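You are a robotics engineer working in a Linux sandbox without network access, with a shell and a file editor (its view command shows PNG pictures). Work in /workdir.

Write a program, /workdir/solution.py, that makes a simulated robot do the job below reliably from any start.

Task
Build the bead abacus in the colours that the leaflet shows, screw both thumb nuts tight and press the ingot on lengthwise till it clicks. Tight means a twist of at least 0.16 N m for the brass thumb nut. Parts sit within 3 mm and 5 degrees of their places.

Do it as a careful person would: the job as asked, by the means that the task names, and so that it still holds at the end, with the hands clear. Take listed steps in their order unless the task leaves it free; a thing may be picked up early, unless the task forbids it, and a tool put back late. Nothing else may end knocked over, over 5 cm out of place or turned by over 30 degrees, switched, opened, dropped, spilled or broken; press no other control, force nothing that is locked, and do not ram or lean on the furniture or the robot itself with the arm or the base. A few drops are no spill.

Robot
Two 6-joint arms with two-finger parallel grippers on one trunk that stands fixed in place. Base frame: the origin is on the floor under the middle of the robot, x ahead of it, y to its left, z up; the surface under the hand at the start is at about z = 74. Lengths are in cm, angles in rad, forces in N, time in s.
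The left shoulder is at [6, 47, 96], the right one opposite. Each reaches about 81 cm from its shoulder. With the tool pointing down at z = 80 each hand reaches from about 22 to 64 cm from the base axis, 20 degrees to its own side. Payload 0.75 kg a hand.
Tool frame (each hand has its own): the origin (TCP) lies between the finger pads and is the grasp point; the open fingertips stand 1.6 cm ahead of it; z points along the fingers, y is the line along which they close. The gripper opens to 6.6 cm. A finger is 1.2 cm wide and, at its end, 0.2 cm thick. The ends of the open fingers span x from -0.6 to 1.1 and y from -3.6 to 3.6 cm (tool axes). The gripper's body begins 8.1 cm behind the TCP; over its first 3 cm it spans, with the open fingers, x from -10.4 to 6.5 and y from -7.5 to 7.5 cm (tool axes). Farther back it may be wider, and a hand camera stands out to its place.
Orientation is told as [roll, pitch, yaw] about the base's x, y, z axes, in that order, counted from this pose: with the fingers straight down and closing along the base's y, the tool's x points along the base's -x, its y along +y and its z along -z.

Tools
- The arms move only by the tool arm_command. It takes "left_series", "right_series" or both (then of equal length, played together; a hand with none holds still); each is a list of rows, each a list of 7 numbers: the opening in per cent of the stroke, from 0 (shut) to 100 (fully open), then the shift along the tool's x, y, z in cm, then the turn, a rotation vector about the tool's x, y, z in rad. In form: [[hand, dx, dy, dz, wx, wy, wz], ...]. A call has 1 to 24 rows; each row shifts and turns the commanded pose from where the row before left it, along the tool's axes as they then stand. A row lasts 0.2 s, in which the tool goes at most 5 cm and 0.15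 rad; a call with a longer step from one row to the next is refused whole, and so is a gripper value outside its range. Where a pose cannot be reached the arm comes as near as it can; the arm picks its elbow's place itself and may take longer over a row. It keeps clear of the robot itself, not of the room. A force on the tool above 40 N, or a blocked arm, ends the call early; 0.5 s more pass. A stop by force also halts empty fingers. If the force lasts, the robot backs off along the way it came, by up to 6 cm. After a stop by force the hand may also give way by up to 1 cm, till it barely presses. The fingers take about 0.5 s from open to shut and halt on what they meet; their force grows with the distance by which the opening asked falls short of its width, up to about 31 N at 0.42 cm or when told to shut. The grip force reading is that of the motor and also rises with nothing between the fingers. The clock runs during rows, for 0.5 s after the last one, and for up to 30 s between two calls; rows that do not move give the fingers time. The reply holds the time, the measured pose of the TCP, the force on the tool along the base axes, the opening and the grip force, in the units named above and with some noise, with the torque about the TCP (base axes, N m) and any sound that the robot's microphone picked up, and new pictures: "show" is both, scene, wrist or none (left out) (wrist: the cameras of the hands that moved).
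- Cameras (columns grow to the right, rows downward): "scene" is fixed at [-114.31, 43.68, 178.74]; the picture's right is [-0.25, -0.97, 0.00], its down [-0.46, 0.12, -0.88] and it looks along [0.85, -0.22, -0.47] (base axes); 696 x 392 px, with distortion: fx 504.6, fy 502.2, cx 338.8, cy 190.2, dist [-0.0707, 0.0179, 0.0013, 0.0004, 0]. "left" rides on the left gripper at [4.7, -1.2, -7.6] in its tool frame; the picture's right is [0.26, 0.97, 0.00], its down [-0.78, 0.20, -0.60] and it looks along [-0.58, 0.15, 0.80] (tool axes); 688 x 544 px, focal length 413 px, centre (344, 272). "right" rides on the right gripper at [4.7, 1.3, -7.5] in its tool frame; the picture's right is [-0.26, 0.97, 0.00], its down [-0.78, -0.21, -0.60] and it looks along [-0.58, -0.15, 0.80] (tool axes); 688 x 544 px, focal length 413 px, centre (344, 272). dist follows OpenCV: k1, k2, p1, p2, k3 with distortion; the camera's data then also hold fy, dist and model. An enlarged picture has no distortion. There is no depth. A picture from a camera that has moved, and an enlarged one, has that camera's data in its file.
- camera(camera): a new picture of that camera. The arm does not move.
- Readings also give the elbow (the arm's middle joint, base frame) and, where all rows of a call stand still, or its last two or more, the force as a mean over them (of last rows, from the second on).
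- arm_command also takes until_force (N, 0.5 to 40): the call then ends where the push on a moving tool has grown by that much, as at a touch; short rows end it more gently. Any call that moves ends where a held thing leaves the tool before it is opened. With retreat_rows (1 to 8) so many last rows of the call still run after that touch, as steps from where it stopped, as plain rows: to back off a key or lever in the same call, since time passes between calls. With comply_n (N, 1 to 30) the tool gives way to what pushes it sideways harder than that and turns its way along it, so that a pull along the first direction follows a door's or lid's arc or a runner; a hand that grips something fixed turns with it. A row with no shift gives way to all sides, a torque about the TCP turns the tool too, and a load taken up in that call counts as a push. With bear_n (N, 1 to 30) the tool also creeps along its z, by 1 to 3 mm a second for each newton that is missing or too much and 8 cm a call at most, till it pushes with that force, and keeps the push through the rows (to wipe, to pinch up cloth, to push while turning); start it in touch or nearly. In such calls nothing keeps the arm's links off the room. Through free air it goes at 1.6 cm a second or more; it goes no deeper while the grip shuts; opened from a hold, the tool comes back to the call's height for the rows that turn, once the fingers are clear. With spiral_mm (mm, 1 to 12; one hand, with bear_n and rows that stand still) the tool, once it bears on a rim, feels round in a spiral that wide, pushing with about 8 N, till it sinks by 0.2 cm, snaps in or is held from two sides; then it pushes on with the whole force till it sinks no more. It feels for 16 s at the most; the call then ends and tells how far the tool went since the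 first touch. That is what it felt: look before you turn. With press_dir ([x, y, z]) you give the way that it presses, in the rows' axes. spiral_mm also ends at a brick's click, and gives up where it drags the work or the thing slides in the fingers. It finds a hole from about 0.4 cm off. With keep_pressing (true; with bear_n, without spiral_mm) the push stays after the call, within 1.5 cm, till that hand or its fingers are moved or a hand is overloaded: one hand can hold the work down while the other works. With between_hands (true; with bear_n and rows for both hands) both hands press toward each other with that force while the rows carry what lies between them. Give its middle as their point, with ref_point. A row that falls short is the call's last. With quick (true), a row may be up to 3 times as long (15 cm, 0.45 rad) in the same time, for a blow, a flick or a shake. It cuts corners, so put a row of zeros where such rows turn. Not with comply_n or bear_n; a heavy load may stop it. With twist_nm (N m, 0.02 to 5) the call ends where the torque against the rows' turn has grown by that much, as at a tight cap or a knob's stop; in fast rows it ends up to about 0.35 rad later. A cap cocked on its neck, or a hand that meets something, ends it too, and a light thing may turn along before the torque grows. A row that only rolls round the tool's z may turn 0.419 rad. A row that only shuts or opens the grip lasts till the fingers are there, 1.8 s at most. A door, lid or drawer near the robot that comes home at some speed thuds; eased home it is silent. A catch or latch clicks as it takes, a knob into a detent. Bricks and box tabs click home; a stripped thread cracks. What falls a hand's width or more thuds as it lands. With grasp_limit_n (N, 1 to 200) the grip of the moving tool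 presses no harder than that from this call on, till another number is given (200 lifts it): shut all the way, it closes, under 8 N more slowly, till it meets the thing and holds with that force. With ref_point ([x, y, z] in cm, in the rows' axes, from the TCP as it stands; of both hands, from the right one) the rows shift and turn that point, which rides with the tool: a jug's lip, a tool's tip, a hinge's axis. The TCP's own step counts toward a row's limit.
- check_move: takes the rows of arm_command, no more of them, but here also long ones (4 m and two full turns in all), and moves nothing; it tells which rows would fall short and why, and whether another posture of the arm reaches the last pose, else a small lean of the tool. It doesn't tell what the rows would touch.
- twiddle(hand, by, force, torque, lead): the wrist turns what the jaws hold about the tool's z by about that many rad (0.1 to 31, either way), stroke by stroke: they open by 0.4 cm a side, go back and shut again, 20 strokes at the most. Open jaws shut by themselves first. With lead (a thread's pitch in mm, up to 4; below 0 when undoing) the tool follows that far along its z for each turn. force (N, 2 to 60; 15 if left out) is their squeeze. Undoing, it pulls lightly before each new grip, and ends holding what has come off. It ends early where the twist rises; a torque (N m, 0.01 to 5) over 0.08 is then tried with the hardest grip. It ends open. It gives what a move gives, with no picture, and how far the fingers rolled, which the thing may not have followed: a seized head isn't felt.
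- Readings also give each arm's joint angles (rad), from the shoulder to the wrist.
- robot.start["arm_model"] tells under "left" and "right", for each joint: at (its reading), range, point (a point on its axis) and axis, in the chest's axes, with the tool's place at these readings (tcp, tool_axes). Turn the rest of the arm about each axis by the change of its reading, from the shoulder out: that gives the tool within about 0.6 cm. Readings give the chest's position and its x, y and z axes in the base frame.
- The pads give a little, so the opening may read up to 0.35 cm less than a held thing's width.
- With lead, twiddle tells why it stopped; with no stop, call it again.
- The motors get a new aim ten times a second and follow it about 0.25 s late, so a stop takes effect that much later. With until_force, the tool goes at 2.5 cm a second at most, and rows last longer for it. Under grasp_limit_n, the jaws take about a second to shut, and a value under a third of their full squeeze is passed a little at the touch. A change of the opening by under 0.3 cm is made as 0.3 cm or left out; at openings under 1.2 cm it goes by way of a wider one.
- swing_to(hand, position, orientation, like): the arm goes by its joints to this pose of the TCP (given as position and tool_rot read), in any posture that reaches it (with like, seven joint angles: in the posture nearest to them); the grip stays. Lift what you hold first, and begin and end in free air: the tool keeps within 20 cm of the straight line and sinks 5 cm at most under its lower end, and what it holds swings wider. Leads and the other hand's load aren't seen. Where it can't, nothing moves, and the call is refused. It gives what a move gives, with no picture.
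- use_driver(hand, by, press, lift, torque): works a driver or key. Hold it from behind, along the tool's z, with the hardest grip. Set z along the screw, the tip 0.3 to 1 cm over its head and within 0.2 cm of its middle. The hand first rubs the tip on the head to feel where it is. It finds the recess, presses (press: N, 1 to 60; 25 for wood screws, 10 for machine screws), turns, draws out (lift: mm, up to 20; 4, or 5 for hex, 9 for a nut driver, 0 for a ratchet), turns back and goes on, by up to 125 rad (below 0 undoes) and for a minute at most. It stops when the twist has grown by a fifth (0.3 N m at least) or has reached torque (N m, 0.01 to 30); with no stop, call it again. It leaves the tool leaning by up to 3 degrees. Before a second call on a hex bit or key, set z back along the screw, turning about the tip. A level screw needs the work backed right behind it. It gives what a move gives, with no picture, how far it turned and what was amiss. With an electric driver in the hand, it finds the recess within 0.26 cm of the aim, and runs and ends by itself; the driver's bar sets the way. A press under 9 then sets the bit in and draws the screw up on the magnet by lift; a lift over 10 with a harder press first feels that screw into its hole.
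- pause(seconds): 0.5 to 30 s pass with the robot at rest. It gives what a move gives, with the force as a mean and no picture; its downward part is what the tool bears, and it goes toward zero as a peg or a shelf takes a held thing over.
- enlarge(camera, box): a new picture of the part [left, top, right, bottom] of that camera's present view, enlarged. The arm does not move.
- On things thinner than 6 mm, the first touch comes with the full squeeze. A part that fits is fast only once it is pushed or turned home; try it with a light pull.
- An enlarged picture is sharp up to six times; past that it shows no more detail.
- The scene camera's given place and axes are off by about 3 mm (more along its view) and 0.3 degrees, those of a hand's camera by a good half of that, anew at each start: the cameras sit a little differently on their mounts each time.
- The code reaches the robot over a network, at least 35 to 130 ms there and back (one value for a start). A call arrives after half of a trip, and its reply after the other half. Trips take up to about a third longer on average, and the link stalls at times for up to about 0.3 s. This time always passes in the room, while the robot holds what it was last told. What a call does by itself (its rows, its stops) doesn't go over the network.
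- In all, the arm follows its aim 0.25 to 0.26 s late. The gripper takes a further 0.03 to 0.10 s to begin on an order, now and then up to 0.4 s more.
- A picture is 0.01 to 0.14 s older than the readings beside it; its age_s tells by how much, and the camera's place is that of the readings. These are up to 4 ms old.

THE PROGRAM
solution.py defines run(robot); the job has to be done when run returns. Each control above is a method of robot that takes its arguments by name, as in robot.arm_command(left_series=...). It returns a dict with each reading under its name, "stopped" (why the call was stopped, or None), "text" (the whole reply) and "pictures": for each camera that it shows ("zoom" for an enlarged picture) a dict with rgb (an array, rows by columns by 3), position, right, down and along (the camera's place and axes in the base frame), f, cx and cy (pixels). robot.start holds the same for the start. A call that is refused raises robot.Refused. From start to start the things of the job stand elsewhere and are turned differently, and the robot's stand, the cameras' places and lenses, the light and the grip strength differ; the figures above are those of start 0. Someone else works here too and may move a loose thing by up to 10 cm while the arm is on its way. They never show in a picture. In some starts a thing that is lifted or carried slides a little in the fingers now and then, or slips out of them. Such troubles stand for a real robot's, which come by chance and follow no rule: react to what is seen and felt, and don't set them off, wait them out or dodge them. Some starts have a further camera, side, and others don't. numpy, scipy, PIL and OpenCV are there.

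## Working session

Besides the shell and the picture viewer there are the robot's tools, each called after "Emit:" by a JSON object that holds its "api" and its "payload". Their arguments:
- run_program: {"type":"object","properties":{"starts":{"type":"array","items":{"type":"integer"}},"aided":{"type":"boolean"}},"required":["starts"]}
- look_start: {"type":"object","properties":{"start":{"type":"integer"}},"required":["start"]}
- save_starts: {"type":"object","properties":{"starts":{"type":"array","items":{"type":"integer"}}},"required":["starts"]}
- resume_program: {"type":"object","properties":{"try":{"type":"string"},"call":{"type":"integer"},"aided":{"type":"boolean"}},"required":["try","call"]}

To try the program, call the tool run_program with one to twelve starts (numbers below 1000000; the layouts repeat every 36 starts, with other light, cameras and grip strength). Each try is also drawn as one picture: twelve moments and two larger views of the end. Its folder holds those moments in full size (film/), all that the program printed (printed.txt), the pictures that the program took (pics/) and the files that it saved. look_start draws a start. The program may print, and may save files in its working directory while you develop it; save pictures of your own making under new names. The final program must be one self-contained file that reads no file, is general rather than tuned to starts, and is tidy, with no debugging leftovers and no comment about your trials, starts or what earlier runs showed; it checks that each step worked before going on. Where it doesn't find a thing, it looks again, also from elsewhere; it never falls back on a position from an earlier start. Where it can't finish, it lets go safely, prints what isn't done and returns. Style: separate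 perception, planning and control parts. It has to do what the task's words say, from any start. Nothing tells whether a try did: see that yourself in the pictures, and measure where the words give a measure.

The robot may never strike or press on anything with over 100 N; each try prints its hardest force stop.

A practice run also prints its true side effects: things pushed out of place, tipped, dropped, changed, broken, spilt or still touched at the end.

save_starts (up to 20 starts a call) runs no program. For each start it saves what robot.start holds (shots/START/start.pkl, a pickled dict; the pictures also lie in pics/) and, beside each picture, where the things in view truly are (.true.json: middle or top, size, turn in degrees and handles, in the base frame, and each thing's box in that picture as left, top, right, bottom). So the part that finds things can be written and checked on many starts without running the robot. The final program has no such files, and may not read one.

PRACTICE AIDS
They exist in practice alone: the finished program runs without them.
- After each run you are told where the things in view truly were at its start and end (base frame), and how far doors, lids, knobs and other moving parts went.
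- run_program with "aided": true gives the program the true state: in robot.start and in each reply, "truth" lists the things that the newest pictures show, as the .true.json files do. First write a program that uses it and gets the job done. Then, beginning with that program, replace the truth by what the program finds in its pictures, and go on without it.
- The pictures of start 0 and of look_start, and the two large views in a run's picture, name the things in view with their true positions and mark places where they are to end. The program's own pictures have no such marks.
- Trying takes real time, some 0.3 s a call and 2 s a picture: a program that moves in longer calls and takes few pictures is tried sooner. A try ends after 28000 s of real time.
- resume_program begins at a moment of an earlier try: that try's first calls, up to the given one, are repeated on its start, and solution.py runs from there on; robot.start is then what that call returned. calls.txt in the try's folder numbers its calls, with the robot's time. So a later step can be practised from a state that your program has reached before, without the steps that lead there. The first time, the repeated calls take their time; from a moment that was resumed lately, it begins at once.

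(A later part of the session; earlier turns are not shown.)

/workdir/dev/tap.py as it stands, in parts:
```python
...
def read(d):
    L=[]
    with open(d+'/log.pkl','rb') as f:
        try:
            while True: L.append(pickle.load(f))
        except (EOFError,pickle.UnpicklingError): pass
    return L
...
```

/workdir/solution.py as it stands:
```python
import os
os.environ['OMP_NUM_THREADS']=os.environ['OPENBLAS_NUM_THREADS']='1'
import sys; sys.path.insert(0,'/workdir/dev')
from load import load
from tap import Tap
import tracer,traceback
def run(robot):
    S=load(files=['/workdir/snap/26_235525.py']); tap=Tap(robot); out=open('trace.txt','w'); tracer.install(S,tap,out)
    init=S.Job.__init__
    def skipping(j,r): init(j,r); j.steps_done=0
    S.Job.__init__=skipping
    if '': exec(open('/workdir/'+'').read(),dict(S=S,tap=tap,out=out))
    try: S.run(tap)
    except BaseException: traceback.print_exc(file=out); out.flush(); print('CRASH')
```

```bash
cd /workdir && cat src/j_job.py
```

```text
# ---------------------------------------------------------------- the job

TABLE = 74.0
KIT_SIZE = 20           # loose parts: fifteen beads, beam, rail, two nuts and the ingot
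PATIENCE = 4            # attempts in a row that may get no further
UNUSABLE_DATA = (ValueError, IndexError, ArithmeticError, cv2.error)    # raised by a hopeless picture
STEP_NAMES = ["the first row of beads", "the second row of beads", "the third row of beads",
              "the fourth row of beads", "the beam", "the upper row of beads", "the top rail",
              "the thumb nuts", "the ingot"]


class Job:
    def __init__(self, robot):
        self.arms = [Arm(robot, side) for side in ("left", "right")]
        self.arms[0].partner, self.arms[1].partner = self.arms[::-1]
        self.busy = None            # the one arm that isn't parked
        self.scene = None
        self.steps = None
        self.steps_done = 0
        self.rounds = 0
        self.calibrated = False

    def hand(self, arm):
        """This arm's hand, with the other one out of its way."""
        if self.busy is not arm:
            self.park()
        self.busy = arm
        return Hand(arm, self.scene)

    def park(self):
        if arm := self.busy:
            Hand(arm, self.scene).park()
            self.busy = None

    def look(self, marks, facings, distances, bodies, tried):
        """A view of the marks from a place that hasn't been tried."""
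        arms = sorted(self.arms, key=lambda arm: arm is not self.busy)
        plan = plan_look(arms, self.scene, marks, facings, distances, bodies, tried)
        if plan is None:
            raise Setback("there is no place to look from")
        arm, tool = plan
        hand = self.hand(arm)
        arm.opening = FULL_OPENING
        hand.travel(tool)
        view = arm.view()
        tried.append(view.eye)
        return view

    # taking stock

    def take_round(self):
        """Pictures of the whole table, as (arm, picture, joint readings)."""
        shots = []
        for arm in self.arms:
            arm.opening = FULL_OPENING
            arm.swing(station(arm, *PARKED))
        for arm in self.arms:
            for tool in round_of_views(arm, self.rounds):
                arm.move(tool, speed=1.0)
                shots.append((arm, *arm.snapshot()))
            arm.move(station(arm, *PARKED), speed=1.0)
        self.rounds += 1
        return shots

    def calibrate(self, shots):
        for arm in self.arms:
            arm.mount = camera_mount([picture for a, picture, _ in shots if a is arm], arm.told_mount)
        offsets = calibrate([(arm.model, arm.mount, q, arm.view_of(picture, q))
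                             for arm, picture, q in shots], TABLE)
        for arm in self.arms if offsets else ():
            arm.offsets = offsets[arm.model]
        self.calibrated = offsets is not None

    def survey(self):
        """Finds all things afresh; looks again from elsewhere while any is missing."""
        self.park()
        shots, known = [], self.scene
        for _ in range(2):
            shots += self.take_round()
            if not self.calibrated:
                self.calibrate(shots)
            views = [arm.view_of(picture, q) for arm, picture, q in shots]
            leaflet = known.leaflet if self.steps else find_leaflet(views, TABLE)
            foot = find_foot(views, TABLE)
            if not self.calibrated or leaflet is None or foot is None:
                continue
            self.scene = Scene(views, TABLE, leaflet, foot, known)
            if len(self.scene.parts) + len(self.scene.mounted) >= KIT_SIZE:
                break
        if self.scene is known:
            raise Setback("the kit and its leaflet aren't to be seen")

    def read_steps(self):
        """Reads the leaflet, till all rows are clear and agree with the beads on the table."""
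        scene, sights, tried = self.scene, [], []
        unread, beads = BEAD_STEPS, Counter(part.kind for part in scene.parts if part.kind in COLOURS)
        for _ in range(6):
            marks = on_sheet(scene.leaflet, np.vstack([unread + [side, 0] for side in (-5, 0, 4)]))
            view = self.look(marks, [(scene.leaflet @ SHEET)[:3, 2]], (32, 40),
                             [(scene.shape_of(scene.foot), scene.foot.pose)], tried)
            if (leaflet := locate_leaflet(view, scene.leaflet)) is not None:
                sights.append((view, leaflet))
                scene.leaflet = upright(*leaflet[:2, 3], scene.table, yaw_of(leaflet))
            rows = read_leaflet(sights)
            if all(rows) and not beads - Counter(sum(rows, ())):
                self.steps = steps_for(rows)
                return
            unread = BEAD_STEPS if all(rows) else BEAD_STEPS[[row is None for row in rows]]
        raise Setback("the leaflet can't be read")

    def inspect(self, slots):
        """The poses in the foot of the parts that show on these slots' pins, from one side or another."""
        scene, seen, tried = self.scene, {}, []
        for _ in range(3):
            unsure = [slot for slot in slots if slot not in seen or not is_seated(slot, seen[slot])]
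            if not unsure:
                break
            foot = scene.foot.pose
            marks = np.vstack([apply(foot @ slot.pose, rectangle(*SIZE[slot.kind]) * [0.6, 0.6, 1])
                               for slot in unsure])
            facings = [foot[:3, :3] @ [0, side * 0.7, 0.7] for side in (-1, 1)]
            view = self.look(marks, facings, (20, 27), [(scene.shape_of(scene.foot, slots), foot)], tried)
            foot = locate_foot(view, scene, foot)
            if foot is not None:
                scene.place_foot(foot)
                found = {slot: locate_mounted(view, scene, foot, slot) for slot in unsure}
                seen.update({slot: T for slot, T in found.items() if T is not None})
        return seen

    # building

    def planner(self):
        return Planner(self.arms, self.scene, sum(self.steps, []))

    def take_up(self, step):
        """Finds out whether parts that are missing from the table have got onto their pins."""
        scene = self.scene
        missing = Counter(slot.kind for slot in self.planner().slots) - Counter(p.kind for p in scene.parts)
        slots = [slot for slot in step if slot not in scene.mounted and slot.kind in missing]
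        for slot, seen in self.inspect(slots).items():
            if slot.kind in FASTENED and (task := self.planner().plan_regrip(slot, seen)):
                self.hand(task.arm).refasten(task)
                self.inspect([slot])
            elif slot.kind not in FASTENED and is_seated(slot, seen):
                scene.mounted.append(slot)

    def build_step(self, step):
        for _ in range(25):
            if all(slot in self.scene.mounted for slot in step):
                break
            task = self.planner().next_task(step, self.busy)
            if task is None:
                raise Setback("a part is missing or out of reach")
            self.hand(task.arm).perform(task)
            if task.part is self.scene.foot:
                self.survey()
            elif task.slot and task.slot.kind == "nut":
                self.inspect([task.slot])
        seen = self.inspect(step)
        amiss = [slot for slot in step if slot not in seen or not is_seated(slot, seen[slot])]
        if amiss:
            self.scene.mounted[:] = [slot for slot in self.scene.mounted if slot not in amiss]
            raise Setback("not all parts show in their places")

    def stand_clear(self):
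        """Lets go of whatever is in the hand, and parks the arm."""
        if self.busy:
            hand = Hand(self.busy, self.scene)
            hand.let_go(room=0.8 * (self.busy.opening == 0))
            hand.rise(LIFT)
        self.park()

    @property
    def progress(self):
        return self.steps_done + (len(self.scene.mounted) if self.scene else 0)

    def attempt(self):
        """Takes stock and builds on from where the work stands."""
        self.stand_clear()
        self.survey()
        if self.steps is None:
            self.read_steps()
        for step in self.steps[self.steps_done:]:
            self.take_up(step)
            self.build_step(step)
            self.steps_done += 1
        self.park()


def run(robot):
    job, furthest, patience = Job(robot), 0, PATIENCE
    while patience:
        try:
            job.attempt()
            print("The abacus is built.")
            return
        except (Setback, *UNUSABLE_DATA) as setback:
            print("Setback:", setback)
        patience = PATIENCE if job.progress > furthest else patience - 1
        furthest = max(furthest, job.progress)
    with suppress(Setback, *UNUSABLE_DATA):
        job.stand_clear()
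    print("Not done:", ", ".join(STEP_NAMES[job.steps_done:]) or "parking the arms")
```

Emit:
{"api": "run_program", "payload": {"starts": [7004,9022,3019,5002,13006,14015]}}

```text
start 7004: the program ran to its end; ended at 1241 s after 786 calls; force stops 0; side effects: none; picture: runs/029_start7004/film.png
truly, at the start (base frame, cm): abacus foot middle [44.7, -8.4, 82.7], turned -94.0 degrees; abacus bead middle [45.6, 19.5, 74.8], turned -90.0 degrees; abacus bead middle [31.5, 3.4, 74.8], turned 83.0 degrees; abacus bead middle [32.4, 17.3, 74.8], turned -68.0 degrees; abacus bead middle [52.8, -12.8, 74.8], turned 111.0 degrees; abacus bead middle [61.5, 15.8, 74.8], turned -77.0 degrees; abacus bead middle [26.1, -20.5, 74.8], turned 37.0 degrees; abacus bead middle [61.9, -19.1, 74.8], turned -9.0 degrees; abacus bead middle [28.7, -4.7, 74.8], turned -97.0 degrees; abacus bead middle [42.5, 9.9, 74.8], turned -23.0 degrees; abacus bead middle [53.9, -26.8, 74.8], turned 72.0 degrees; abacus bead middle [34.4, -18.6, 74.8], turned 23.0 degrees; abacus bead middle [56.2, -18.7, 74.8], turned -2.0 degrees; abacus bead middle [56.8, 0.7, 74.8], turned -64.0 degrees; abacus bead middle [39.7, -32.6, 74.8], turned -93.0 degrees; abacus bead middle [61.9, 7.1, 74.8], turned 50.0 degrees
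truly, at the end (base frame, cm): abacus foot middle [29.8, -1.1, 82.7], turned -80.0 degrees; abacus bead middle [30.6, -5.4, 77.2], turned -113.0 degrees; abacus bead middle [29.9, -1.1, 82.0], turned 77.0 degrees; abacus bead middle [29.9, -1.1, 78.8], turned -43.0 degrees; abacus bead middle [30.6, -5.4, 78.8], turned 130.0 degrees; abacus bead middle [29.1, 3.2, 77.2], turned -114.0 degrees; abacus bead middle [29.9, -1.1, 80.4], turned 35.0 degrees; abacus bead middle [29.1, 3.3, 80.4], turned 29.0 degrees; abacus bead middle [29.1, 3.3, 78.8], turned -103.0 degrees; abacus bead middle [29.8, -1.1, 77.2], turned -48.0 degrees; abacus bead middle [29.1, 3.3, 82.0], turned 109.0 degrees; abacus bead middle [30.6, -5.4, 80.4], turned 30.0 degrees; abacus bead middle [30.6, -5.4, 82.0], turned 19.0 degrees; abacus bead middle [29.8, -1.1, 86.6], turned -89.0 degrees; abacus bead middle [29.0, 3.3, 86.6], turned 19.0 degrees; abacus bead middle [30.6, -5.4, 86.6], turned 16.0 degrees
A nut is tight at 0.210 N m after 6.18 turns.
A nut is tight at 0.210 N m after 6.23 turns.
Setback: the ingot part isn't where it was
The ingot has clicked.
The abacus is built.

start 9022: the program ran to its end; ended at 1354 s after 818 calls; force stops 0; side effects: none; picture: runs/029_start9022/film.png
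truly, at the start (base frame, cm): abacus foot middle [41.0, 1.9, 82.7], turned -90.0 degrees; abacus bead middle [45.0, 42.8, 74.8], turned -149.0 degrees; abacus bead middle [49.7, 11.5, 74.8], turned -21.0 degrees; abacus bead middle [24.2, 26.5, 74.8], turned -85.0 degrees; abacus bead middle [42.8, -30.3, 74.8], turned 10.0 degrees; abacus bead middle [21.6, 17.1, 74.8], turned -16.0 degrees; abacus bead middle [48.5, -19.1, 74.8], turned -3.0 degrees; abacus bead middle [30.9, 5.2, 74.8], turned -123.0 degrees; abacus bead middle [51.2, 36.1, 74.8], turned -44.0 degrees; abacus bead middle [29.8, -5.0, 74.8], turned 2.0 degrees; abacus bead middle [30.2, -13.2, 74.8], turned 86.0 degrees; abacus bead middle [25.7, -19.0, 74.8], turned -70.0 degrees; abacus bead middle [40.4, -19.6, 74.8], turned 27.0 degrees; abacus bead middle [49.4, 5.9, 74.8], turned -44.0 degrees; abacus bead middle [50.2, -11.1, 74.8], turned 10.0 degrees; abacus bead middle [31.1, 35.7, 74.8], turned 121.0 degrees
truly, at the end (base frame, cm): abacus foot middle [29.1, 1.0, 82.7], turned -102.0 degrees; abacus bead middle [30.1, 5.3, 77.2], turned 124.0 degrees; abacus bead middle [29.1, 0.9, 78.8], turned 178.0 degrees; abacus bead middle [29.1, 0.9, 80.4], turned -2.0 degrees; abacus bead middle [28.2, -3.3, 77.2], turned 81.0 degrees; abacus bead middle [30.0, 5.3, 78.8], turned 33.0 degrees; abacus bead middle [29.1, 1.0, 82.0], turned -140.0 degrees; abacus bead middle [28.2, -3.3, 78.8], turned -83.0 degrees; abacus bead middle [28.2, -3.3, 80.4], turned -25.0 degrees; abacus bead middle [30.0, 5.3, 82.0], turned 28.0 degrees; abacus bead middle [30.0, 5.3, 80.4], turned -140.0 degrees; abacus bead middle [28.2, -3.3, 82.0], turned 76.0 degrees; abacus bead middle [28.2, -3.3,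 86.6], turned -71.0 degrees; abacus bead middle [29.2, 0.9, 86.6], turned 29.0 degrees; abacus bead middle [30.1, 5.3, 86.6], turned 102.0 degrees; abacus beam middle [29.1, 0.9, 85.2], turned -102.0 degrees
A nut is tight at 0.210 N m after 6.17 turns.
Setback: the right hand doesn't get to where it should
A nut is tight at 0.210 N m after 6.21 turns.
The ingot has clicked.
The abacus is built.

start 3019: the program ran to its end; ended at 1319 s after 829 calls; force stops 0; side effects: none; picture: runs/029_start3019/film.png
truly, at the start (base frame, cm): abacus foot middle [48.3, -13.4, 82.7], turned -86.0 degrees; abacus bead middle [46.9, 15.4, 74.8], turned -144.0 degrees; abacus bead middle [39.3, -4.8, 74.8], turned 106.0 degrees; abacus bead middle [59.7, 3.5, 74.8], turned -1.0 degrees; abacus bead middle [46.8, -35.7, 74.8], turned -76.0 degrees; abacus bead middle [49.3, 31.1, 74.8], turned 108.0 degrees; abacus bead middle [39.9, -26.7, 74.8], turned 31.0 degrees; abacus bead middle [46.8, 4.1, 74.8], turned 35.0 degrees; abacus bead middle [33.1, -2.6, 74.8], turned -114.0 degrees; abacus bead middle [33.3, 30.1, 74.8], turned 105.0 degrees; abacus bead middle [46.7, -41.9, 74.8], turned -52.0 degrees; abacus bead middle [66.9, -39.9, 74.8], turned -46.0 degrees; abacus bead middle [32.8, -30.1, 74.8], turned 91.0 degrees; abacus bead middle [34.3, 4.4, 74.8], turned 44.0 degrees; abacus bead middle [34.1, 20.3, 74.8], turned 20.0 degrees; abacus beam middle [63.6, 17.1, 74.6], turned -96.0 degrees
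truly, at the end (base frame, cm): abacus foot middle [32.3, 0.9, 82.7], turned -91.0 degrees; abacus bead middle [32.3, 5.3, 77.2], turned -159.0 degrees; abacus bead middle [32.3, 5.3, 80.4], turned 23.0 degrees; abacus bead middle [32.3, 5.3, 82.0], turned 72.0 degrees; abacus bead middle [32.3, 0.9, 80.4], turned 3.0 degrees; abacus bead middle [32.3, 5.3, 78.8], turned -24.0 degrees; abacus bead middle [32.2, 0.9, 82.0], turned 4.0 degrees; abacus bead middle [32.2, 1.0, 78.8], turned 55.0 degrees; abacus bead middle [32.1, -3.5, 82.0], turned 115.0 degrees; abacus bead middle [32.2, 0.9, 86.6], turned 117.0 degrees; abacus bead middle [32.2, -3.5, 86.6], turned 75.0 degrees; abacus bead middle [32.3, 5.3, 86.6], turned 3.0 degrees; abacus beam middle [32.2, 0.9, 85.2], turned -91.0 degrees; abacus top rail middle [32.3, 0.9, 89.9], turned -92.0 degrees; brass thumb nut middle [32.1, -7.4, 91.7], turned 133.0 degrees; brass thumb nut middle [32.4, 9.2, 91.7], turned -125.0 degrees
A nut is tight at 0.210 N m after 6.27 turns.
A nut is tight at 0.210 N m after 6.10 turns.
The ingot has clicked.
The abacus is built.

start 5002: the program ran to its end; ended at 1439 s after 890 calls; force stops 0; side effects: none; picture: runs/029_start5002/film.png
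truly, at the start (base frame, cm): abacus foot middle [46.0, -8.0, 82.7], turned -90.0 degrees; abacus bead middle [40.7, 28.1, 74.8], turned -168.0 degrees; abacus bead middle [33.5, 0.7, 74.8], turned 142.0 degrees; abacus bead middle [33.8, 18.4, 74.8], turned -71.0 degrees; abacus bead middle [54.3, -9.4, 74.8], turned 94.0 degrees; abacus bead middle [26.8, 10.9, 74.8], turned -54.0 degrees; abacus bead middle [62.5, -17.8, 74.8], turned 82.0 degrees; abacus bead middle [32.8, -11.5, 74.8], turned -94.0 degrees; abacus bead middle [41.2, 22.9, 74.8], turned -9.0 degrees; abacus bead middle [26.1, -10.1, 74.8], turned 119.0 degrees; abacus bead middle [37.8, -50.5, 74.8], turned 142.0 degrees; abacus bead middle [38.6, -20.4, 74.8], turned 162.0 degrees; abacus bead middle [33.9, 6.5, 74.8], turned -78.0 degrees; abacus bead middle [64.0, 10.1, 74.8], turned 27.0 degrees; abacus bead middle [29.3, -19.4, 74.8], turned 130.0 degrees; abacus bead middle [46.2, 21.5, 74.8], turned -174.0 degrees
truly, at the end (base frame, cm): abacus foot middle [29.2, -0.7, 82.7], turned -84.0 degrees; abacus bead middle [29.2, -0.8, 78.8], turned 105.0 degrees; abacus bead middle [29.1, -0.7, 77.2], turned 132.0 degrees; abacus bead middle [29.7, -5.1, 77.2], turned -47.0 degrees; abacus bead middle [29.6, -5.1, 78.8], turned 124.0 degrees; abacus bead middle [28.7, 3.7, 82.0], turned 76.0 degrees; abacus bead middle [29.2, -0.7, 80.4], turned 91.0 degrees; abacus bead middle [28.7, 3.7, 80.4], turned -53.0 degrees; abacus bead middle [28.7, 3.7, 78.8], turned -31.0 degrees; abacus bead middle [29.1, -0.7, 82.0], turned -156.0 degrees; abacus bead middle [29.7, -5.1, 82.0], turned -179.0 degrees; abacus bead middle [29.6, -5.1, 80.4], turned -146.0 degrees; abacus bead middle [28.7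, 3.7, 77.2], turned -143.0 degrees; abacus bead middle [29.7, -5.1, 86.6], turned 3.0 degrees; abacus bead middle [28.7, 3.6, 86.6], turned 75.0 degrees; abacus bead middle [29.2, -0.7, 86.6], turned 152.0 degrees
Setback: the fingers didn't close on the red
Setback: a part slipped out of the right hand
A nut is tight at 0.210 N m after 6.19 turns.
A nut is tight at 0.195 N m after 6.46 turns.
The ingot has clicked.
The abacus is built.

start 13006: the program ran to its end; ended at 1297 s after 809 calls; force stops 0; side effects: none; picture: runs/029_start13006/film.png
truly, at the start (base frame, cm): abacus foot middle [41.0, 2.0, 82.7], turned -90.0 degrees; abacus bead middle [28.8, 24.8, 74.8], turned 0.0 degrees; abacus bead middle [30.9, 2.5, 74.8], turned 171.0 degrees; abacus bead middle [38.5, -16.7, 74.8], turned 74.0 degrees; abacus bead middle [59.2, 25.2, 74.8], turned 104.0 degrees; abacus bead middle [56.3, -3.4, 74.8], turned 112.0 degrees; abacus bead middle [33.9, 33.1, 74.8], turned -170.0 degrees; abacus bead middle [25.3, 35.2, 74.8], turned -128.0 degrees; abacus bead middle [25.8, 8.8, 74.8], turned 52.0 degrees; abacus bead middle [25.9, -8.0, 74.8], turned 173.0 degrees; abacus bead middle [50.9, -26.2, 74.8], turned -25.0 degrees; abacus bead middle [46.6, -15.6, 74.8], turned -107.0 degrees; abacus bead middle [42.7, 24.3, 74.8], turned -177.0 degrees; abacus bead middle [35.1, -28.6, 74.8], turned -126.0 degrees; abacus bead middle [53.4, 8.9, 74.8], turned -113.0 degrees; abacus beam middle [36.2, 15.7, 74.6], turned -177.0 degrees
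truly, at the end (base frame, cm): abacus foot middle [28.5, -0.1, 82.7], turned -91.0 degrees; abacus bead middle [28.4, -4.5, 82.0], turned -105.0 degrees; abacus bead middle [28.4, -4.5, 80.4], turned 170.0 degrees; abacus bead middle [28.6, 4.3, 77.2], turned -114.0 degrees; abacus bead middle [28.4, -4.5, 78.8], turned 114.0 degrees; abacus bead middle [28.6, 4.3, 82.0], turned 87.0 degrees; abacus bead middle [28.6, 4.3, 78.8], turned 128.0 degrees; abacus bead middle [28.5, -0.1, 82.0], turned 176.0 degrees; abacus bead middle [28.5, 0.0, 80.4], turned 139.0 degrees; abacus bead middle [28.6, 4.3, 80.4], turned 53.0 degrees; abacus bead middle [28.5, -0.1, 78.8], turned 66.0 degrees; abacus bead middle [28.5, -0.1, 77.2], turned 9.0 degrees; abacus bead middle [28.4, -4.5, 77.2], turned -93.0 degrees; abacus bead middle [28.5, -0.1, 86.6], turned -162.0 degrees; abacus bead middle [28.4, -4.5, 86.6], turned -99.0 degrees; abacus bead middle [28.6, 4.3, 86.6], turned -130.0 degrees
Setback: the green part isn't where it was
A nut is tight at 0.210 N m after 6.21 turns.
A nut is tight at 0.210 N m after 6.10 turns.
The ingot has clicked.
The abacus is built.

start 14015: the program ran to its end; ended at 1260 s after 783 calls; force stops 0; side effects: none; picture: runs/029_start14015/film.png
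truly, at the start (base frame, cm): abacus foot middle [43.9, 24.2, 82.7], turned -83.0 degrees; abacus bead middle [23.3, 29.1, 74.8], turned 132.0 degrees; abacus bead middle [24.2, 18.4, 74.8], turned -49.0 degrees; abacus bead middle [56.1, 18.3, 74.8], turned -75.0 degrees; abacus bead middle [38.6, -2.5, 74.8], turned -174.0 degrees; abacus bead middle [53.8, 31.7, 74.8], turned -53.0 degrees; abacus bead middle [44.8, -6.2, 74.8], turned 179.0 degrees; abacus bead middle [22.8, 38.3, 74.8], turned -113.0 degrees; abacus bead middle [34.1, 31.5, 74.8], turned -158.0 degrees; abacus bead middle [25.5, 47.0, 74.8], turned 4.0 degrees; abacus bead middle [32.9, 3.5, 74.8], turned -9.0 degrees; abacus bead middle [31.4, -13.0, 74.8], turned 89.0 degrees; abacus bead middle [28.8, -3.2, 74.8], turned -164.0 degrees; abacus bead middle [20.1, -2.1, 74.8], turned -22.0 degrees; abacus bead middle [39.0, -21.7, 74.8], turned 104.0 degrees; abacus bead middle [30.0, 19.2, 74.8], turned 13.0 degrees
truly, at the end (base frame, cm): abacus foot middle [27.5, 0.3, 82.7], turned -95.0 degrees; abacus bead middle [27.8, 4.8, 82.0], turned -139.0 degrees; abacus bead middle [27.8, 4.7, 77.2], turned -63.0 degrees; abacus bead middle [27.8, 4.7, 78.8], turned -178.0 degrees; abacus bead middle [27.1, -4.0, 78.8], turned -179.0 degrees; abacus bead middle [27.1, -4.1, 80.4], turned 64.0 degrees; abacus bead middle [27.4, 0.3, 80.4], turned 170.0 degrees; abacus bead middle [27.8, 4.7, 80.4], turned -73.0 degrees; abacus bead middle [27.4, 0.3, 78.8], turned 59.0 degrees; abacus bead middle [27.5, 0.3, 82.0], turned 35.0 degrees; abacus bead middle [27.1, -4.1, 82.0], turned -168.0 degrees; abacus bead middle [27.5, 0.3, 86.6], turned 78.0 degrees; abacus bead middle [27.1, -4.1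, 86.6], turned 163.0 degrees; abacus bead middle [27.8, 4.8, 86.6], turned 3.0 degrees; abacus beam middle [27.5, 0.3, 85.2], turned -95.0 degrees; abacus top rail middle [27.5, 0.3, 89.9], turned 86.0 degrees
A nut is tight at 0.195 N m after 6.36 turns.
A nut is tight at 0.210 N m after 6.14 turns.
The ingot has clicked.
The abacus is built.
```

```bash
cd /workdir && python3 dev/build.py && for s in 7004 9022 5002 13006; do echo == $s; grep -n -i -B8 -A3 "setback\|raise" runs/029_start$s/trace.txt | cut -c1-200 | head -60; done
```

```text
final 2207 lines
== 7004
617- 725 1135.2   foot sup 0.86 n 702 [-0.11 -0.18 -0.02][0.4 0.0 0.1] 
618- 725 1135.2   mounted nut sup 0.81 n 42 [0.03 0.07 0.06][-0.0 0.0 -0.0]
619- 725 1135.2 SEEN 2 of 2 seated 2
620- 725 1135.2 SEEN 0 of 0 seated 0
621- 726 1140.3   travel [30 45 104] err [-0.3 -0.3 0.1] 5.1s
622- 726 1140.3 TASK right ingot [29.8 -26.2] tilt 0 cost 2.1 slot [0.0 16.6]
623- 727 1142.9   travel [30 -26 82] err [0.3 -0.2 -0.1] 2.6s
624- 728 1142.9   part ingot sup 0.00 n 0 x14 NONE 
625: 728 1142.9 !!!! SETBACK in pick : the ingot part isn't where it was
626- 732 1149.6   travel [30 -45 104] err [0.4 0.2 -0.5] 2.6s
627- 762 1200.2 SURVEY rounds 3 foot [29.6 -1.4] 100 {'ingot': 1, 'white': 1} mounted 19
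628- 762 1200.2 SEEN 0 of 0 seated 0
== 9022
506- 612  998.0   mounted nut sup 0.72 n 43 x3 [0.01 -0.05 0.07][0.0 0.0 0.0]
507- 612  998.0 SEEN 1 of 1 seated 1
508- 613 1001.6   travel [30 45 104] err [-0.7 -0.1 0.0] 3.6s
509- 613 1001.6 TASK right nut [20.9 -17.3] tilt 0 cost 6.5 slot [-8.3 16.6]
510- 614 1006.8   travel [21 -17 82] err [-0.2 -0.1 -0.1] 5.2s
511- 615 1006.8   part nut sup 0.91 n 57 x3 [-0.25 0.08 0.01][-0.0 0.0 0.0] 
512- 616 1008.3 NOTE time_s: 1008.3 / left_position: [29.03, 44.54, 103.7] / left_tool_rot: [-0.004, -0.01, -0.517] / left_wrist_force: [2.4, -0.7, 0.8] / left_moment: [0.07, -0.05, 0.08] / left_gripp
513- 617 1009.1 NOTE time_s: 1009.1 / left_position: [29.03, 44.54, 103.69] / left_tool_rot: [-0.004, -0.01, -0.517] / left_wrist_force: [1.8, -0.6, 0.5] / left_moment: [0.08, -0.05, 0.05] / left_grip
514: 617 1009.1 !!!! SETBACK in settle : the right hand doesn't get to where it should
515- 621 1019.4   travel [30 -45 104] err [0.4 0.1 2.5] 5.2s
516- 651 1071.0 SURVEY rounds 3 foot [29.5 2.5] 77 {'ingot': 1, 'nut': 1} mounted 18
517- 651 1071.0 SEEN 0 of 0 seated 0
== 5002
13-  41   79.2   travel [40 -26 80] err [0.2 -0.1 0.0] 4.4s
14-  47   91.5   travel [30 -45 104] err [0.1 -0.1 0.1] 4.4s
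15-  47   91.5 TASK left red [34.0 6.8] tilt 10 cost 0.0 to [40 12]
16-  48   95.2   travel [34 8 82] err [0.1 0.2 -0.1] 3.7s
17-  49   95.2   part red sup 0.96 n 81 x2 [0.03 0.07 -0.00][-0.0 -0.0 -0.0] 
18-  52   99.7   settle in 2 [-0.15 0.02 0.06]
19-  52   99.7   aim off 0.15 in 0 lean 10.0
20-  53  100.8   grip w 0.00
21:  53  100.8 !!!! SETBACK in pick : the fingers didn't close on the red
22-  57  108.5   travel [30 45 104] err [0.2 0.1 0.0] 3.7s
23-  87  156.9 SURVEY rounds 2 foot [46.3 -7.6] 91 {'beam': 1, 'rail': 1, 'yellow': 3, 'green': 4, 'white': 3, 'red': 5, 'nut': 2, 'ingot': 1} mounted 0
24-  87  156.9 SEEN 0 of 0 seated 0
--
58- 135  254.4   travel [42 18 80] err [0.1 -0.1 -0.1] 2.8s
59- 141  266.2   travel [30 45 104] err [-0.1 0.1 -0.0] 3.9s
60- 141  266.2 TASK right foot [46.3 -7.6] tilt 10 cost 0.6 to [29 0]
61- 142  269.8   travel [45 -8 96] err [-0.0 0.2 -0.0] 3.6s
62- 143  269.8   foot sup 0.88 n 393 [-0.04 -0.22 -0.16][-0.2 0.4 -0.2] 
63- 145  273.1   settle in 1 [-0.19 -0.06 0.04]
64- 146  274.1   aim off 0.09 in 1 lean 10.3
65- 147  275.2   grip w 0.55
66: 149  279.5 !!!! SETBACK in travel : a part slipped out of the right hand
67- 152  286.3   travel [30 -45 104] err [0.1 0.2 0.2] 3.6s
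68- 182  336.9 SURVEY rounds 3 foot [45.7 -7.2] 90 {'rail': 1, 'beam': 1, 'green': 4, 'red': 5, 'yellow': 3, 'nut': 2, 'ingot': 1, 'white': 3} mounted 0
69- 182  336.9 SEEN 0 of 0 seated 0
== 13006
1-  31   51.1 CAL True [-0.4 0.5 -0.4 0.6 0.4 -1.8][-0.11 0.14 0.16] [0.3 0.3 -0.2 0.6 -1.1 3.6][0.06 0.09 -0.01]
2-  31   51.1 SURVEY rounds 1 foot [41.0 2.2] 90 {'rail': 1, 'beam': 1, 'green': 4, 'red': 5, 'white': 3, 'yellow': 3, 'nut': 2, 'ingot': 1} mounted 0
3-  32   61.7   travel [49 12 109] err [-0.3 -0.1 -0.0] 10.6s
4-  33   61.7 leaflet ['rgr', 'wrw', 'gwg', 'rgr', 'yyy']
5-  33   61.7 SEEN 0 of 0 seated 0
6-  33   61.7 TASK left green [31.0 2.6] tilt 0 cost 0.3 to [36 22]
7-  34   67.7   travel [31 2 82] err [-0.0 -0.1 0.1] 6.0s
8-  35   67.7   part green sup 0.00 n 0 x14 NONE 
9:  35   67.7 !!!! SETBACK in pick : the green part isn't where it was
10-  38   75.7   travel [30 45 104] err [0.0 0.2 -0.0] 4.6s
11-  68  123.5 SURVEY rounds 2 foot [40.9 2.3] 90 {'beam': 1, 'rail': 1, 'yellow': 3, 'nut': 2, 'white': 3, 'red': 5, 'green': 4, 'ingot': 1} mounted 0
12-  68  123.5 SEEN 0 of 0 seated 0
```

```bash
cd /workdir && sed -n 505,530p runs/029_start9022/trace.txt | cut -c1-260; python3 - <<'E'
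import sys; sys.path.insert(0,'/workdir/dev')
from tap import *
L=read('runs/029_start9022')
for n in (613,614,615,616,617,618,619,620,621):
    name,args,r=L[n-1][:3]
    print(n,name, {k:(v if k[-6:]!='series' else len(v)) for k,v in args.items()})
    if isinstance(r,dict): print('   ',[l for l in r['text'].splitlines() if not l.startswith('left')][:14])
E
```

```text
 612  998.0   foot sup 0.82 n 276 [0.17 0.04 -0.01][0.4 0.1 -1.0] 
 612  998.0   mounted nut sup 0.72 n 43 x3 [0.01 -0.05 0.07][0.0 0.0 0.0]
 612  998.0 SEEN 1 of 1 seated 1
 613 1001.6   travel [30 45 104] err [-0.7 -0.1 0.0] 3.6s
 613 1001.6 TASK right nut [20.9 -17.3] tilt 0 cost 6.5 slot [-8.3 16.6]
 614 1006.8   travel [21 -17 82] err [-0.2 -0.1 -0.1] 5.2s
 615 1006.8   part nut sup 0.91 n 57 x3 [-0.25 0.08 0.01][-0.0 0.0 0.0] 
 616 1008.3 NOTE time_s: 1008.3 / left_position: [29.03, 44.54, 103.7] / left_tool_rot: [-0.004, -0.01, -0.517] / left_wrist_force: [2.4, -0.7, 0.8] / left_moment: [0.07, -0.05, 0.08] / left_gripper_width: 6.57 / left_grasp_force
 617 1009.1 NOTE time_s: 1009.1 / left_position: [29.03, 44.54, 103.69] / left_tool_rot: [-0.004, -0.01, -0.517] / left_wrist_force: [1.8, -0.6, 0.5] / left_moment: [0.08, -0.05, 0.05] / left_gripper_width: 6.57 / left_grasp_forc
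 617 1009.1 !!!! SETBACK in settle : the right hand doesn't get to where it should
 621 1019.4   travel [30 -45 104] err [0.4 0.1 2.5] 5.2s
 651 1071.0 SURVEY rounds 3 foot [29.5 2.5] 77 {'ingot': 1, 'nut': 1} mounted 18
 651 1071.0 SEEN 0 of 0 seated 0
 651 1071.0 TASK right nut [20.7 -17.0] tilt 25 cost 1.3 to [32 -14]
 652 1077.6   travel [24 -18 82] err [0.1 0.0 -0.1] 6.6s
 653 1077.6   part nut sup 0.98 n 55 x2 [0.17 -0.35 0.00][0.0 0.0 0.0] 
 655 1081.1   settle in 1 [0.07 -0.05 0.12]
 655 1081.1   aim off 0.08 in 0 lean 24.9
 656 1082.3   grip w 2.23
 657 1082.3   held sup 0.88 n 58 [-0.08 -0.07 2.35] d[-0.00 -0.07 -0.12][-0.1 0.3 -0.1]
 659 1088.8   travel [33 -14 80] err [0.1 -0.1 0.1] 4.1s
 663 1096.1 TASK right nut [32.0 -14.0] tilt 0 cost 2.0 slot [-8.3 16.6]
 664 1100.0   travel [32 -14 82] err [-0.1 0.1 0.0] 3.9s
 665 1100.0   part nut sup 0.87 n 55 x14 [-0.16 0.30 -0.01][0.0 -0.0 -0.0] 
 667 1103.7   settle in 1 [-0.09 0.00 -0.09]
 667 1103.7   aim off 0.09 in 0 lean 0.2
613 arm_command {'left_series': 13}
    ['time_s: 1001.6', 'right_position: [28.96, -46.36, 103.62]', 'right_tool_rot: [-0.033, 0.068, 0.484]', 'right_wrist_force: [3.1, 1.3, 0.4]', 'right_moment: [0.03, -0.05, -0.09]', 'right_gripper_width: 6.54', 'right_grasp_force: 0.1', 'right_joint angles: [0.077, -0.393, 0.0, 2.046, -0.058, 1.539, -0.405]', 'right_elbow: [0.09, -47.5, 125.99]', 'chest position: [0.02, 0.02, 95.99]', 'chest axes: [[1.0, 0.0, 0.0], [0.0, 1.0, 0.0], [0.0, 0.0, 1.0]]', 'head pan, tilt: [0.042, 0.805]']
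614 arm_command {'right_series': 23}
    ['time_s: 1006.8', 'right_position: [20.76, -18.84, 81.74]', 'right_tool_rot: [0.061, 0.01, -3.133]', 'right_wrist_force: [0.3, -0.2, 2.2]', 'right_moment: [-0.06, 0.01, -0.07]', 'right_gripper_width: 3.66', 'right_grasp_force: 0.1', 'right_joint angles: [1.112, 0.229, 0.0, 2.175, -0.054, 0.789, -2.0]', 'right_elbow: [11.61, -35.71, 123.89]', "right joints allow a turn about the tool's z of: [0.524, -0.349]", 'chest position: [0.02, 0.02, 95.99]', 'chest axes: [[1.0, 0.0, 0.0], [0.0, 1.0, 0.0], [0.0, 0.0, 1.0]]', 'head pan, tilt: [0.042, 0.805]']
615 camera {'camera': 'right'}
    ['taken']
616 arm_command {'right_series': 5}
    ['time_s: 1008.3', 'right_position: [20.6, -18.48, 78.83]', 'right_tool_rot: [0.059, 0.01, -3.122]', 'right_wrist_force: [1.5, 0.3, 1.8]', 'right_moment: [-0.02, 0.08, 0.06]', 'right_gripper_width: 3.66', 'right_grasp_force: 0.1', 'right_joint angles: [1.121, 0.312, 0.0, 2.182, -0.056, 0.695, -1.997]', 'right_elbow: [12.51, -33.59, 122.7]', "right hand out of reach, approached as far as the arm can: row 3 (row 3: the arm would meet the robot's body; short by 0.3 cm and 0.0 rad)", "right joints allow a turn about the tool's z of: [0.0, 0.0]", 'chest position: [0.02, 0.02, 95.99]', 'chest axes: [[1.0, 0.0, 0.0], [0.0, 1.0, 0.0], [0.0, 0.0, 1.0]]', 'head pan, tilt: [0.042, 0.805]']
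617 arm_command {'right_series': 6}
    ['time_s: 1009.1', 'right_position: [20.6, -18.48, 78.81]', 'right_tool_rot: [0.058, 0.01, -3.122]', 'right_wrist_force: [1.0, -0.2, 2.9]', 'right_moment: [-0.09, 0.09, 0.05]', 'right_gripper_width: 3.66', 'right_grasp_force: 0.1', 'right_joint angles: [1.121, 0.314, 0.0, 2.182, -0.056, 0.693, -1.997]', 'right_elbow: [12.51, -33.59, 122.7]', "right hand out of reach, approached as far as the arm can: row 1 (row 1: the arm would meet the robot's body; short by 0.4 cm and 0.0 rad)", "right joints allow a turn about the tool's z of: [0.0, 0.0]", 'chest position: [0.02, 0.02, 95.99]', 'chest axes: [[1.0, 0.0, 0.0], [0.0, 1.0, 0.0], [0.0, 0.0, 1.0]]', 'head pan, tilt: [0.042, 0.805]']
618 arm_command {'right_series': 5}
    ['time_s: 1010.8', 'right_position: [20.48, -18.65, 81.19]', 'right_tool_rot: [0.072, 0.007, -3.128]', 'right_wrist_force: [0.4, -0.2, -4.0]', 'right_moment: [0.03, -0.04, 0.03]', 'right_gripper_width: 3.66', 'right_grasp_force: 0.0', 'right_joint angles: [1.122, 0.25, 0.0, 2.169, -0.054, 0.785, -1.995]', 'right_elbow: [11.69, -35.1, 123.58]', "right joints allow a turn about the tool's z of: [0.524, -0.524]", 'chest position: [0.02, 0.02, 95.99]', 'chest axes: [[1.0, 0.0, 0.0], [0.0, 1.0, 0.0], [0.0, 0.0, 1.0]]', 'head pan, tilt: [0.042, 0.805]']
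619 arm_command {'right_series': 2}
    ['time_s: 1011.8', 'right_position: [20.49, -18.63, 81.21]', 'right_tool_rot: [0.07, 0.007, -3.128]', 'right_wrist_force: [0.1, -0.2, -3.2]', 'right_mean force: [0.22, -0.5, -3.39]', 'right_moment: [0.04, -0.03, 0.0]', 'right_gripper_width: 3.66', 'right_grasp_force: 0.1', 'right_joint angles: [1.122, 0.25, 0.0, 2.168, -0.054, 0.785, -1.995]', 'right_elbow: [11.69, -35.1, 123.58]', "right joints allow a turn about the tool's z of: [0.524, -0.524]", 'chest position: [0.02, 0.02, 95.99]', 'chest axes: [[1.0, 0.0, 0.0], [0.0, 1.0, 0.0], [0.0, 0.0, 1.0]]', 'head pan, tilt: [0.042, 0.805]']
620 arm_command {'right_series': 9}
    ['time_s: 1014.2', 'right_position: [20.71, -18.34, 88.12]', 'right_tool_rot: [0.068, 0.017, -3.134]', 'right_wrist_force: [-0.8, -0.3, -3.2]', 'right_moment: [0.09, -0.04, 0.01]', 'right_gripper_width: 3.66', 'right_grasp_force: 0.0', 'right_joint angles: [1.126, 0.094, 0.0, 2.091, -0.056, 1.011, -1.993]', 'right_elbow: [9.8, -39.1, 125.3]', "right joints allow a turn about the tool's z of: [5.061, -1.047]", 'chest position: [0.02, 0.02, 95.99]', 'chest axes: [[1.0, 0.0, 0.0], [0.0, 1.0, 0.0], [0.0, 0.0, 1.0]]', 'head pan, tilt: [0.042, 0.805]']
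621 arm_command {'right_series': 23}
    ['time_s: 1019.4', 'right_position: [29.36, -46.1, 106.14]', 'right_tool_rot: [-0.03, 0.072, 0.499]', 'right_wrist_force: [0.6, -0.2, -2.6]', 'right_moment: [0.0, 0.0, 0.07]', 'right_gripper_width: 6.54', 'right_grasp_force: 0.1', 'right_joint angles: [0.087, -0.379, 0.0, 1.951, -0.056, 1.625, -0.415]', 'right_elbow: [0.5, -47.5, 126.11]', "right joints allow a turn about the tool's z of: [3.316, -2.618]", 'chest position: [0.02, 0.02, 95.99]', 'chest axes: [[1.0, 0.0, 0.0], [0.0, 1.0, 0.0], [0.0, 0.0, 1.0]]', 'head pan, tilt: [0.042, 0.805]']
```

```bash
cd /workdir && cat src/b_geometry.py src/c_shapes.py
```

```text
# ---------------------------------------------------------------- geometry

DOWN = np.diag([-1.0, 1.0, -1.0])       # tool axes with the fingers straight down
UP = np.array([0.0, 0.0, 1.0])


def rotation(vector):
    return cv2.Rodrigues(np.asarray(vector, float))[0]


def rotation_vector(matrix):
    return Rotation.from_matrix(matrix).as_rotvec()


def about(axis, angle):
    """Rotations about the x, y or z axis (0, 1, 2); takes an array of angles too."""
    angle = np.asarray(angle, float)
    i, j = (axis + 1) % 3, (axis + 2) % 3
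    R = np.zeros(angle.shape + (3, 3))
    R[..., axis, axis] = 1
    R[..., i, i] = R[..., j, j] = np.cos(angle)
    R[..., j, i] = np.sin(angle)
    R[..., i, j] = -np.sin(angle)
    return R


def pose(position=(0, 0, 0), R=np.eye(3)):
    position, R = np.asarray(position, float), np.asarray(R, float)
    T = np.zeros(np.broadcast_shapes(position.shape[:-1], R.shape[:-2]) + (4, 4))
    T[..., :3, :3], T[..., :3, 3], T[..., 3, 3] = R, position, 1
    return T


def upright(x, y, z, yaw=0.0):
    return pose([x, y, z], about(2, yaw))


def shifted(T, shift):
    return pose(T[..., :3, 3] + shift, T[..., :3, :3])


def apply(T, points):
    return np.asarray(points, float) @ np.swapaxes(T[..., :3, :3], -1, -2) + (
        T[:3, 3] if T.ndim == 2 else T[..., None, :3, 3])


def yaw_of(T):
    return np.arctan2(T[1, 0], T[0, 0])


def lean_of(T):
    """Angle between a frame's z axis and the vertical, whichever way up."""
    return np.arccos(min(abs(T[2, 2]), 1.0))


def wrap(angle, period=2 * np.pi):
    return (angle + period / 2) % period - period / 2


def grid(*axes):
    return np.stack(np.meshgrid(*axes, indexing="ij"), -1).reshape(-1, len(axes))


def outline_gap(xy, T, size, corner=0.0):
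    """Distance of points outside (positive) or inside a rectangle with rounded corners."""
    local = np.abs((xy - T[:2, 3]) @ T[:2, :2]) - np.divide(size[:2], 2) + corner
    return norm(np.maximum(local, 0), axis=-1) + np.minimum(local.max(-1), 0) - corner


def tool_axes(heading, tilt=0.0, roll=0.0):
    """Fingers down, their tips swung out towards `heading` by `tilt`, then rolled."""
    return about(2, heading) @ about(1, -np.asarray(tilt)) @ DOWN @ about(2, roll)


class Kinematics:
    """Closed-form model of one arm: waist, shoulder, elbow and a three-joint wrist."""
    UPPER = np.array([5.955, 0.0, 30.0])
    FOREARM = 30.0
    HAND = 19.975
    JOINTS = [0, 1, 3, 4, 5, 6]         # the readings hold one unused entry
    MARGIN = np.array([0.15, 0.05, 0.15, 0.15, 0.15, 0.15])

    def __init__(self, start, side):
        model = start["arm_model"][side]
        self.shoulder = np.add(start["chest position"], model["point"][1])
        mirror = np.sign(model["axis"][0][2])
        self.signs = np.array([mirror, 1, 1, mirror, 1, mirror])
        self.low, self.high = np.array(model["range"])[self.JOINTS].T

    def links(self, q):
        """Elbow position, wrist position and tool pose."""
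        a = np.moveaxis(q * self.signs, -1, 0)
        R = about(2, a[0]) @ about(1, a[1])
        elbow = self.shoulder + R @ self.UPPER
        R = R @ about(1, a[2])
        wrist = elbow + R[..., 2] * self.FOREARM
        R = R @ about(2, a[3]) @ about(1, a[4]) @ about(2, a[5])
        return elbow, wrist, pose(wrist + R[..., 2] * self.HAND, R)

    def forward(self, q):
        return self.links(q)[2]

    def inverse(self, T):
        """Joint angles with the elbow up and the wrist bent down; NaN out of reach."""
        d = T[..., :3, 3] - self.HAND * T[..., :3, 2] - self.shoulder
        span, upper, fore = np.linalg.norm(d, axis=-1), np.linalg.norm(self.UPPER), self.FOREARM
        with np.errstate(invalid="ignore"):
            line = np.arccos(d[..., 2] / span)
            first = line - np.arccos((upper**2 + span**2 - fore**2) / (2 * upper * span))
            second = line + np.arccos((fore**2 + span**2 - upper**2) / (2 * fore * span))
        waist = np.arctan2(d[..., 1], d[..., 0])
        lift = first - np.arctan2(self.UPPER[0], self.UPPER[2])
        M = np.swapaxes(about(2, waist) @ about(1, second), -1, -2) @ T[..., :3, :3]
        return self.signs * np.stack([
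            waist, lift, second - lift, np.arctan2(M[..., 1, 2], M[..., 0, 2]),
            np.arccos(np.clip(M[..., 2, 2], -1, 1)), np.arctan2(M[..., 2, 1], -M[..., 2, 0])], -1)

    def jacobian(self, q, point=(0, 0, 0)):
        """Shift of a point of the tool (cm) and turn of the tool (rad) per rad of each joint."""
        step = 1e-5
        T, moved = self.forward(q), self.forward(q + step * np.eye(6))
        shift = (moved - T)[:, :3] @ np.append(point, 1)
        return np.hstack([shift, rotation_vector(moved[:, :3, :3] @ T[:3, :3].T)]).T / step

    def comfortable(self, q):
        """Well inside the joint ranges, with the elbow and the wrist not stretched out."""
        inside = ((q > self.low + self.MARGIN) & (q < self.high - self.MARGIN)).all(-1)
        return inside & (q[..., 2] > 0.55) & (q[..., 4] > 0.2) & (np.abs(q[..., 3]) < 1.3)
# ---------------------------------------------------------------- the kit's shapes
# Every part has its origin in the middle of its underside and its length along x.


class Solid:
    """A convex body, given by its corners."""

    def __init__(self, corners):
        self.corners = np.asarray(corners, float)
        planes = ConvexHull(self.corners).equations
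        self.planes = planes[np.unique(planes.round(3), axis=0, return_index=True)[1]]

    def hides(self, eye, points, margin=0.0):
        """Whether the body, grown by `margin`, lies between the eye and each point."""
        normal = self.planes[:, :3]
        outside = normal @ eye + self.planes[:, 3] - margin
        rate = (points - eye) @ normal.T
        with np.errstate(divide="ignore", invalid="ignore"):
            cut = -outside / rate
        enter = np.where(rate < 0, cut, 0).max(1)
        leave = np.where(rate >= 0, cut, 1).min(1)
        return np.maximum(enter, 0) < np.minimum(leave, 0.995)


@dataclass
class Shape:
    """Convex bodies, and closed lines on upward faces (holes, rims) that show as edges."""
    solids: list
    rims: list = field(default_factory=list)


def circle(radius, z, x=0.0, count=24):
    angle = np.arange(count) * 2 * np.pi / count
    return np.stack([x + radius * np.cos(angle), radius * np.sin(angle), np.full(count, z)], 1)


def turned(profile, x=0.0, count=24):
    return Solid(np.vstack([circle(radius, z, x, count) for radius, z in profile]))


def rectangle(length, width, z):
    return np.array([[i * length / 2, j * width / 2, z]
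                     for i, j in ((1, 1), (-1, 1), (-1, -1), (1, -1))])


def bar_shape(length, width, height, holes):
    top = rectangle(length, width, height)
    return Shape([Solid(np.vstack([rectangle(length, width, 0), top]))],
                 [circle(radius, height, x) for x, radius in holes])


RODS = (-4.4, 0.0, 4.4)
POSTS = (-8.3, 8.3)
PIN_TOP = {-8.3: 17.4, -4.4: 16.4, 0.0: 17.4, 4.4: 16.4, 8.3: 17.4}
FOOT_SIZE = (20.5, 7.5, 2.4)
BEAM_SEAT, RAIL_SEAT, RAIL_TOP = 10.6, 15.2, 16.6
FULL_OPENING = 6.6

COLOURS = ("red", "green", "white", "yellow")
BARS = ("beam", "rail")
ROUND = (*COLOURS, "nut")
SMALL = (*ROUND, "ingot")
FASTENED = ("nut", "ingot")
SIZE = {"nut": (2.3, 2.3, 2.2), "ingot": (4.0, 2.6, 2.4), "foot": FOOT_SIZE,
        "beam": (19.6, 2.7, 1.2), "rail": (20.5, 3.0, 1.4),
        **{colour: (2.8, 2.8, 1.6) for colour in COLOURS}}


def corner_of(kind):
    return 1.1 if kind in SMALL else 0.0


def bead_shape():
    side = [(0.85, 0.0), (1.24, 0.18), (1.39, 0.45)]
    return Shape([turned(side + [(radius, 1.6 - z) for radius, z in side], count=32)],
                 [circle(0.35, 1.45)])


def nut_shape():
    return Shape([turned([(1.15, 0.0), (1.15, 1.25), (0.87, 1.7), (0.5, 2.07), (0.05, 2.2)])])


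def ingot_shape():
    rim = circle(1.0, 0.0, count=32)
    rim = rim * [1.96, 1.31, 0] + (1.61 + 0.57 * rim[:, :1] ** 2) * UP
    return Shape([Solid(np.vstack([rim, circle(1.05, 1.1)])), turned([(0.93, 0.0), (1.05, 1.1)])])


def foot_shape():
    solids = [Solid(np.vstack([rectangle(*FOOT_SIZE[:2], 0), rectangle(*FOOT_SIZE)]))]
    for x, top in PIN_TOP.items():
        root = RAIL_SEAT if x in POSTS else FOOT_SIZE[2]
        solids.append(turned([(0.29, root), (0.29, top - 0.25), (0.16, top)], x, 16))
    for x in POSTS:
        solids += [turned([(1.05, FOOT_SIZE[2]), (1.05, BEAM_SEAT)], x),
                   turned([(0.645, BEAM_SEAT), (0.645, RAIL_SEAT - 0.15), (0.52, RAIL_SEAT)], x)]
    return Shape(solids)


SHAPES = {"nut": nut_shape(), "ingot": ingot_shape(), "foot": foot_shape(),
          "beam": bar_shape(*SIZE["beam"], [(x, 0.36) for x in RODS] + [(x, 0.7) for x in POSTS]),
          "rail": bar_shape(*SIZE["rail"], [(x, 0.36) for x in RODS + POSTS]),
          **dict.fromkeys(COLOURS, bead_shape())}


# The leaflet's origin is in the middle of its lower front edge; it leans back along y.
SHEET_SIZE = (42.1, 30.4)
SHEET = pose(R=about(0, rad(60.4)))
SHEET_CORNERS = apply(SHEET, rectangle(*SHEET_SIZE, 0) + [0, SHEET_SIZE[1] / 2, 0])
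SHEET_SHAPE = Shape([Solid([*SHEET_CORNERS, [0, 10, 13]])])
LEAFLET = Solid([*SHEET_CORNERS, [-21, 21, 0], [21, 21, 0]])


def finger_shape(opening):
    """Both fingers in the tool frame."""
    corners = np.array([[0.85, -0.015, 1.53], [-0.15, -0.015, 1.53], [0.756, 0.195, 1.755],
                        [-2.707, 0.696, -5.5], [-2.707, 2.5, -5.5],
                        [2.236, 3.291, -5.5], [2.236, 0.5, -5.5]]) + [0, opening / 2, 0]
    return Shape([Solid(corners), Solid(corners * [1, -1, 1])])
```

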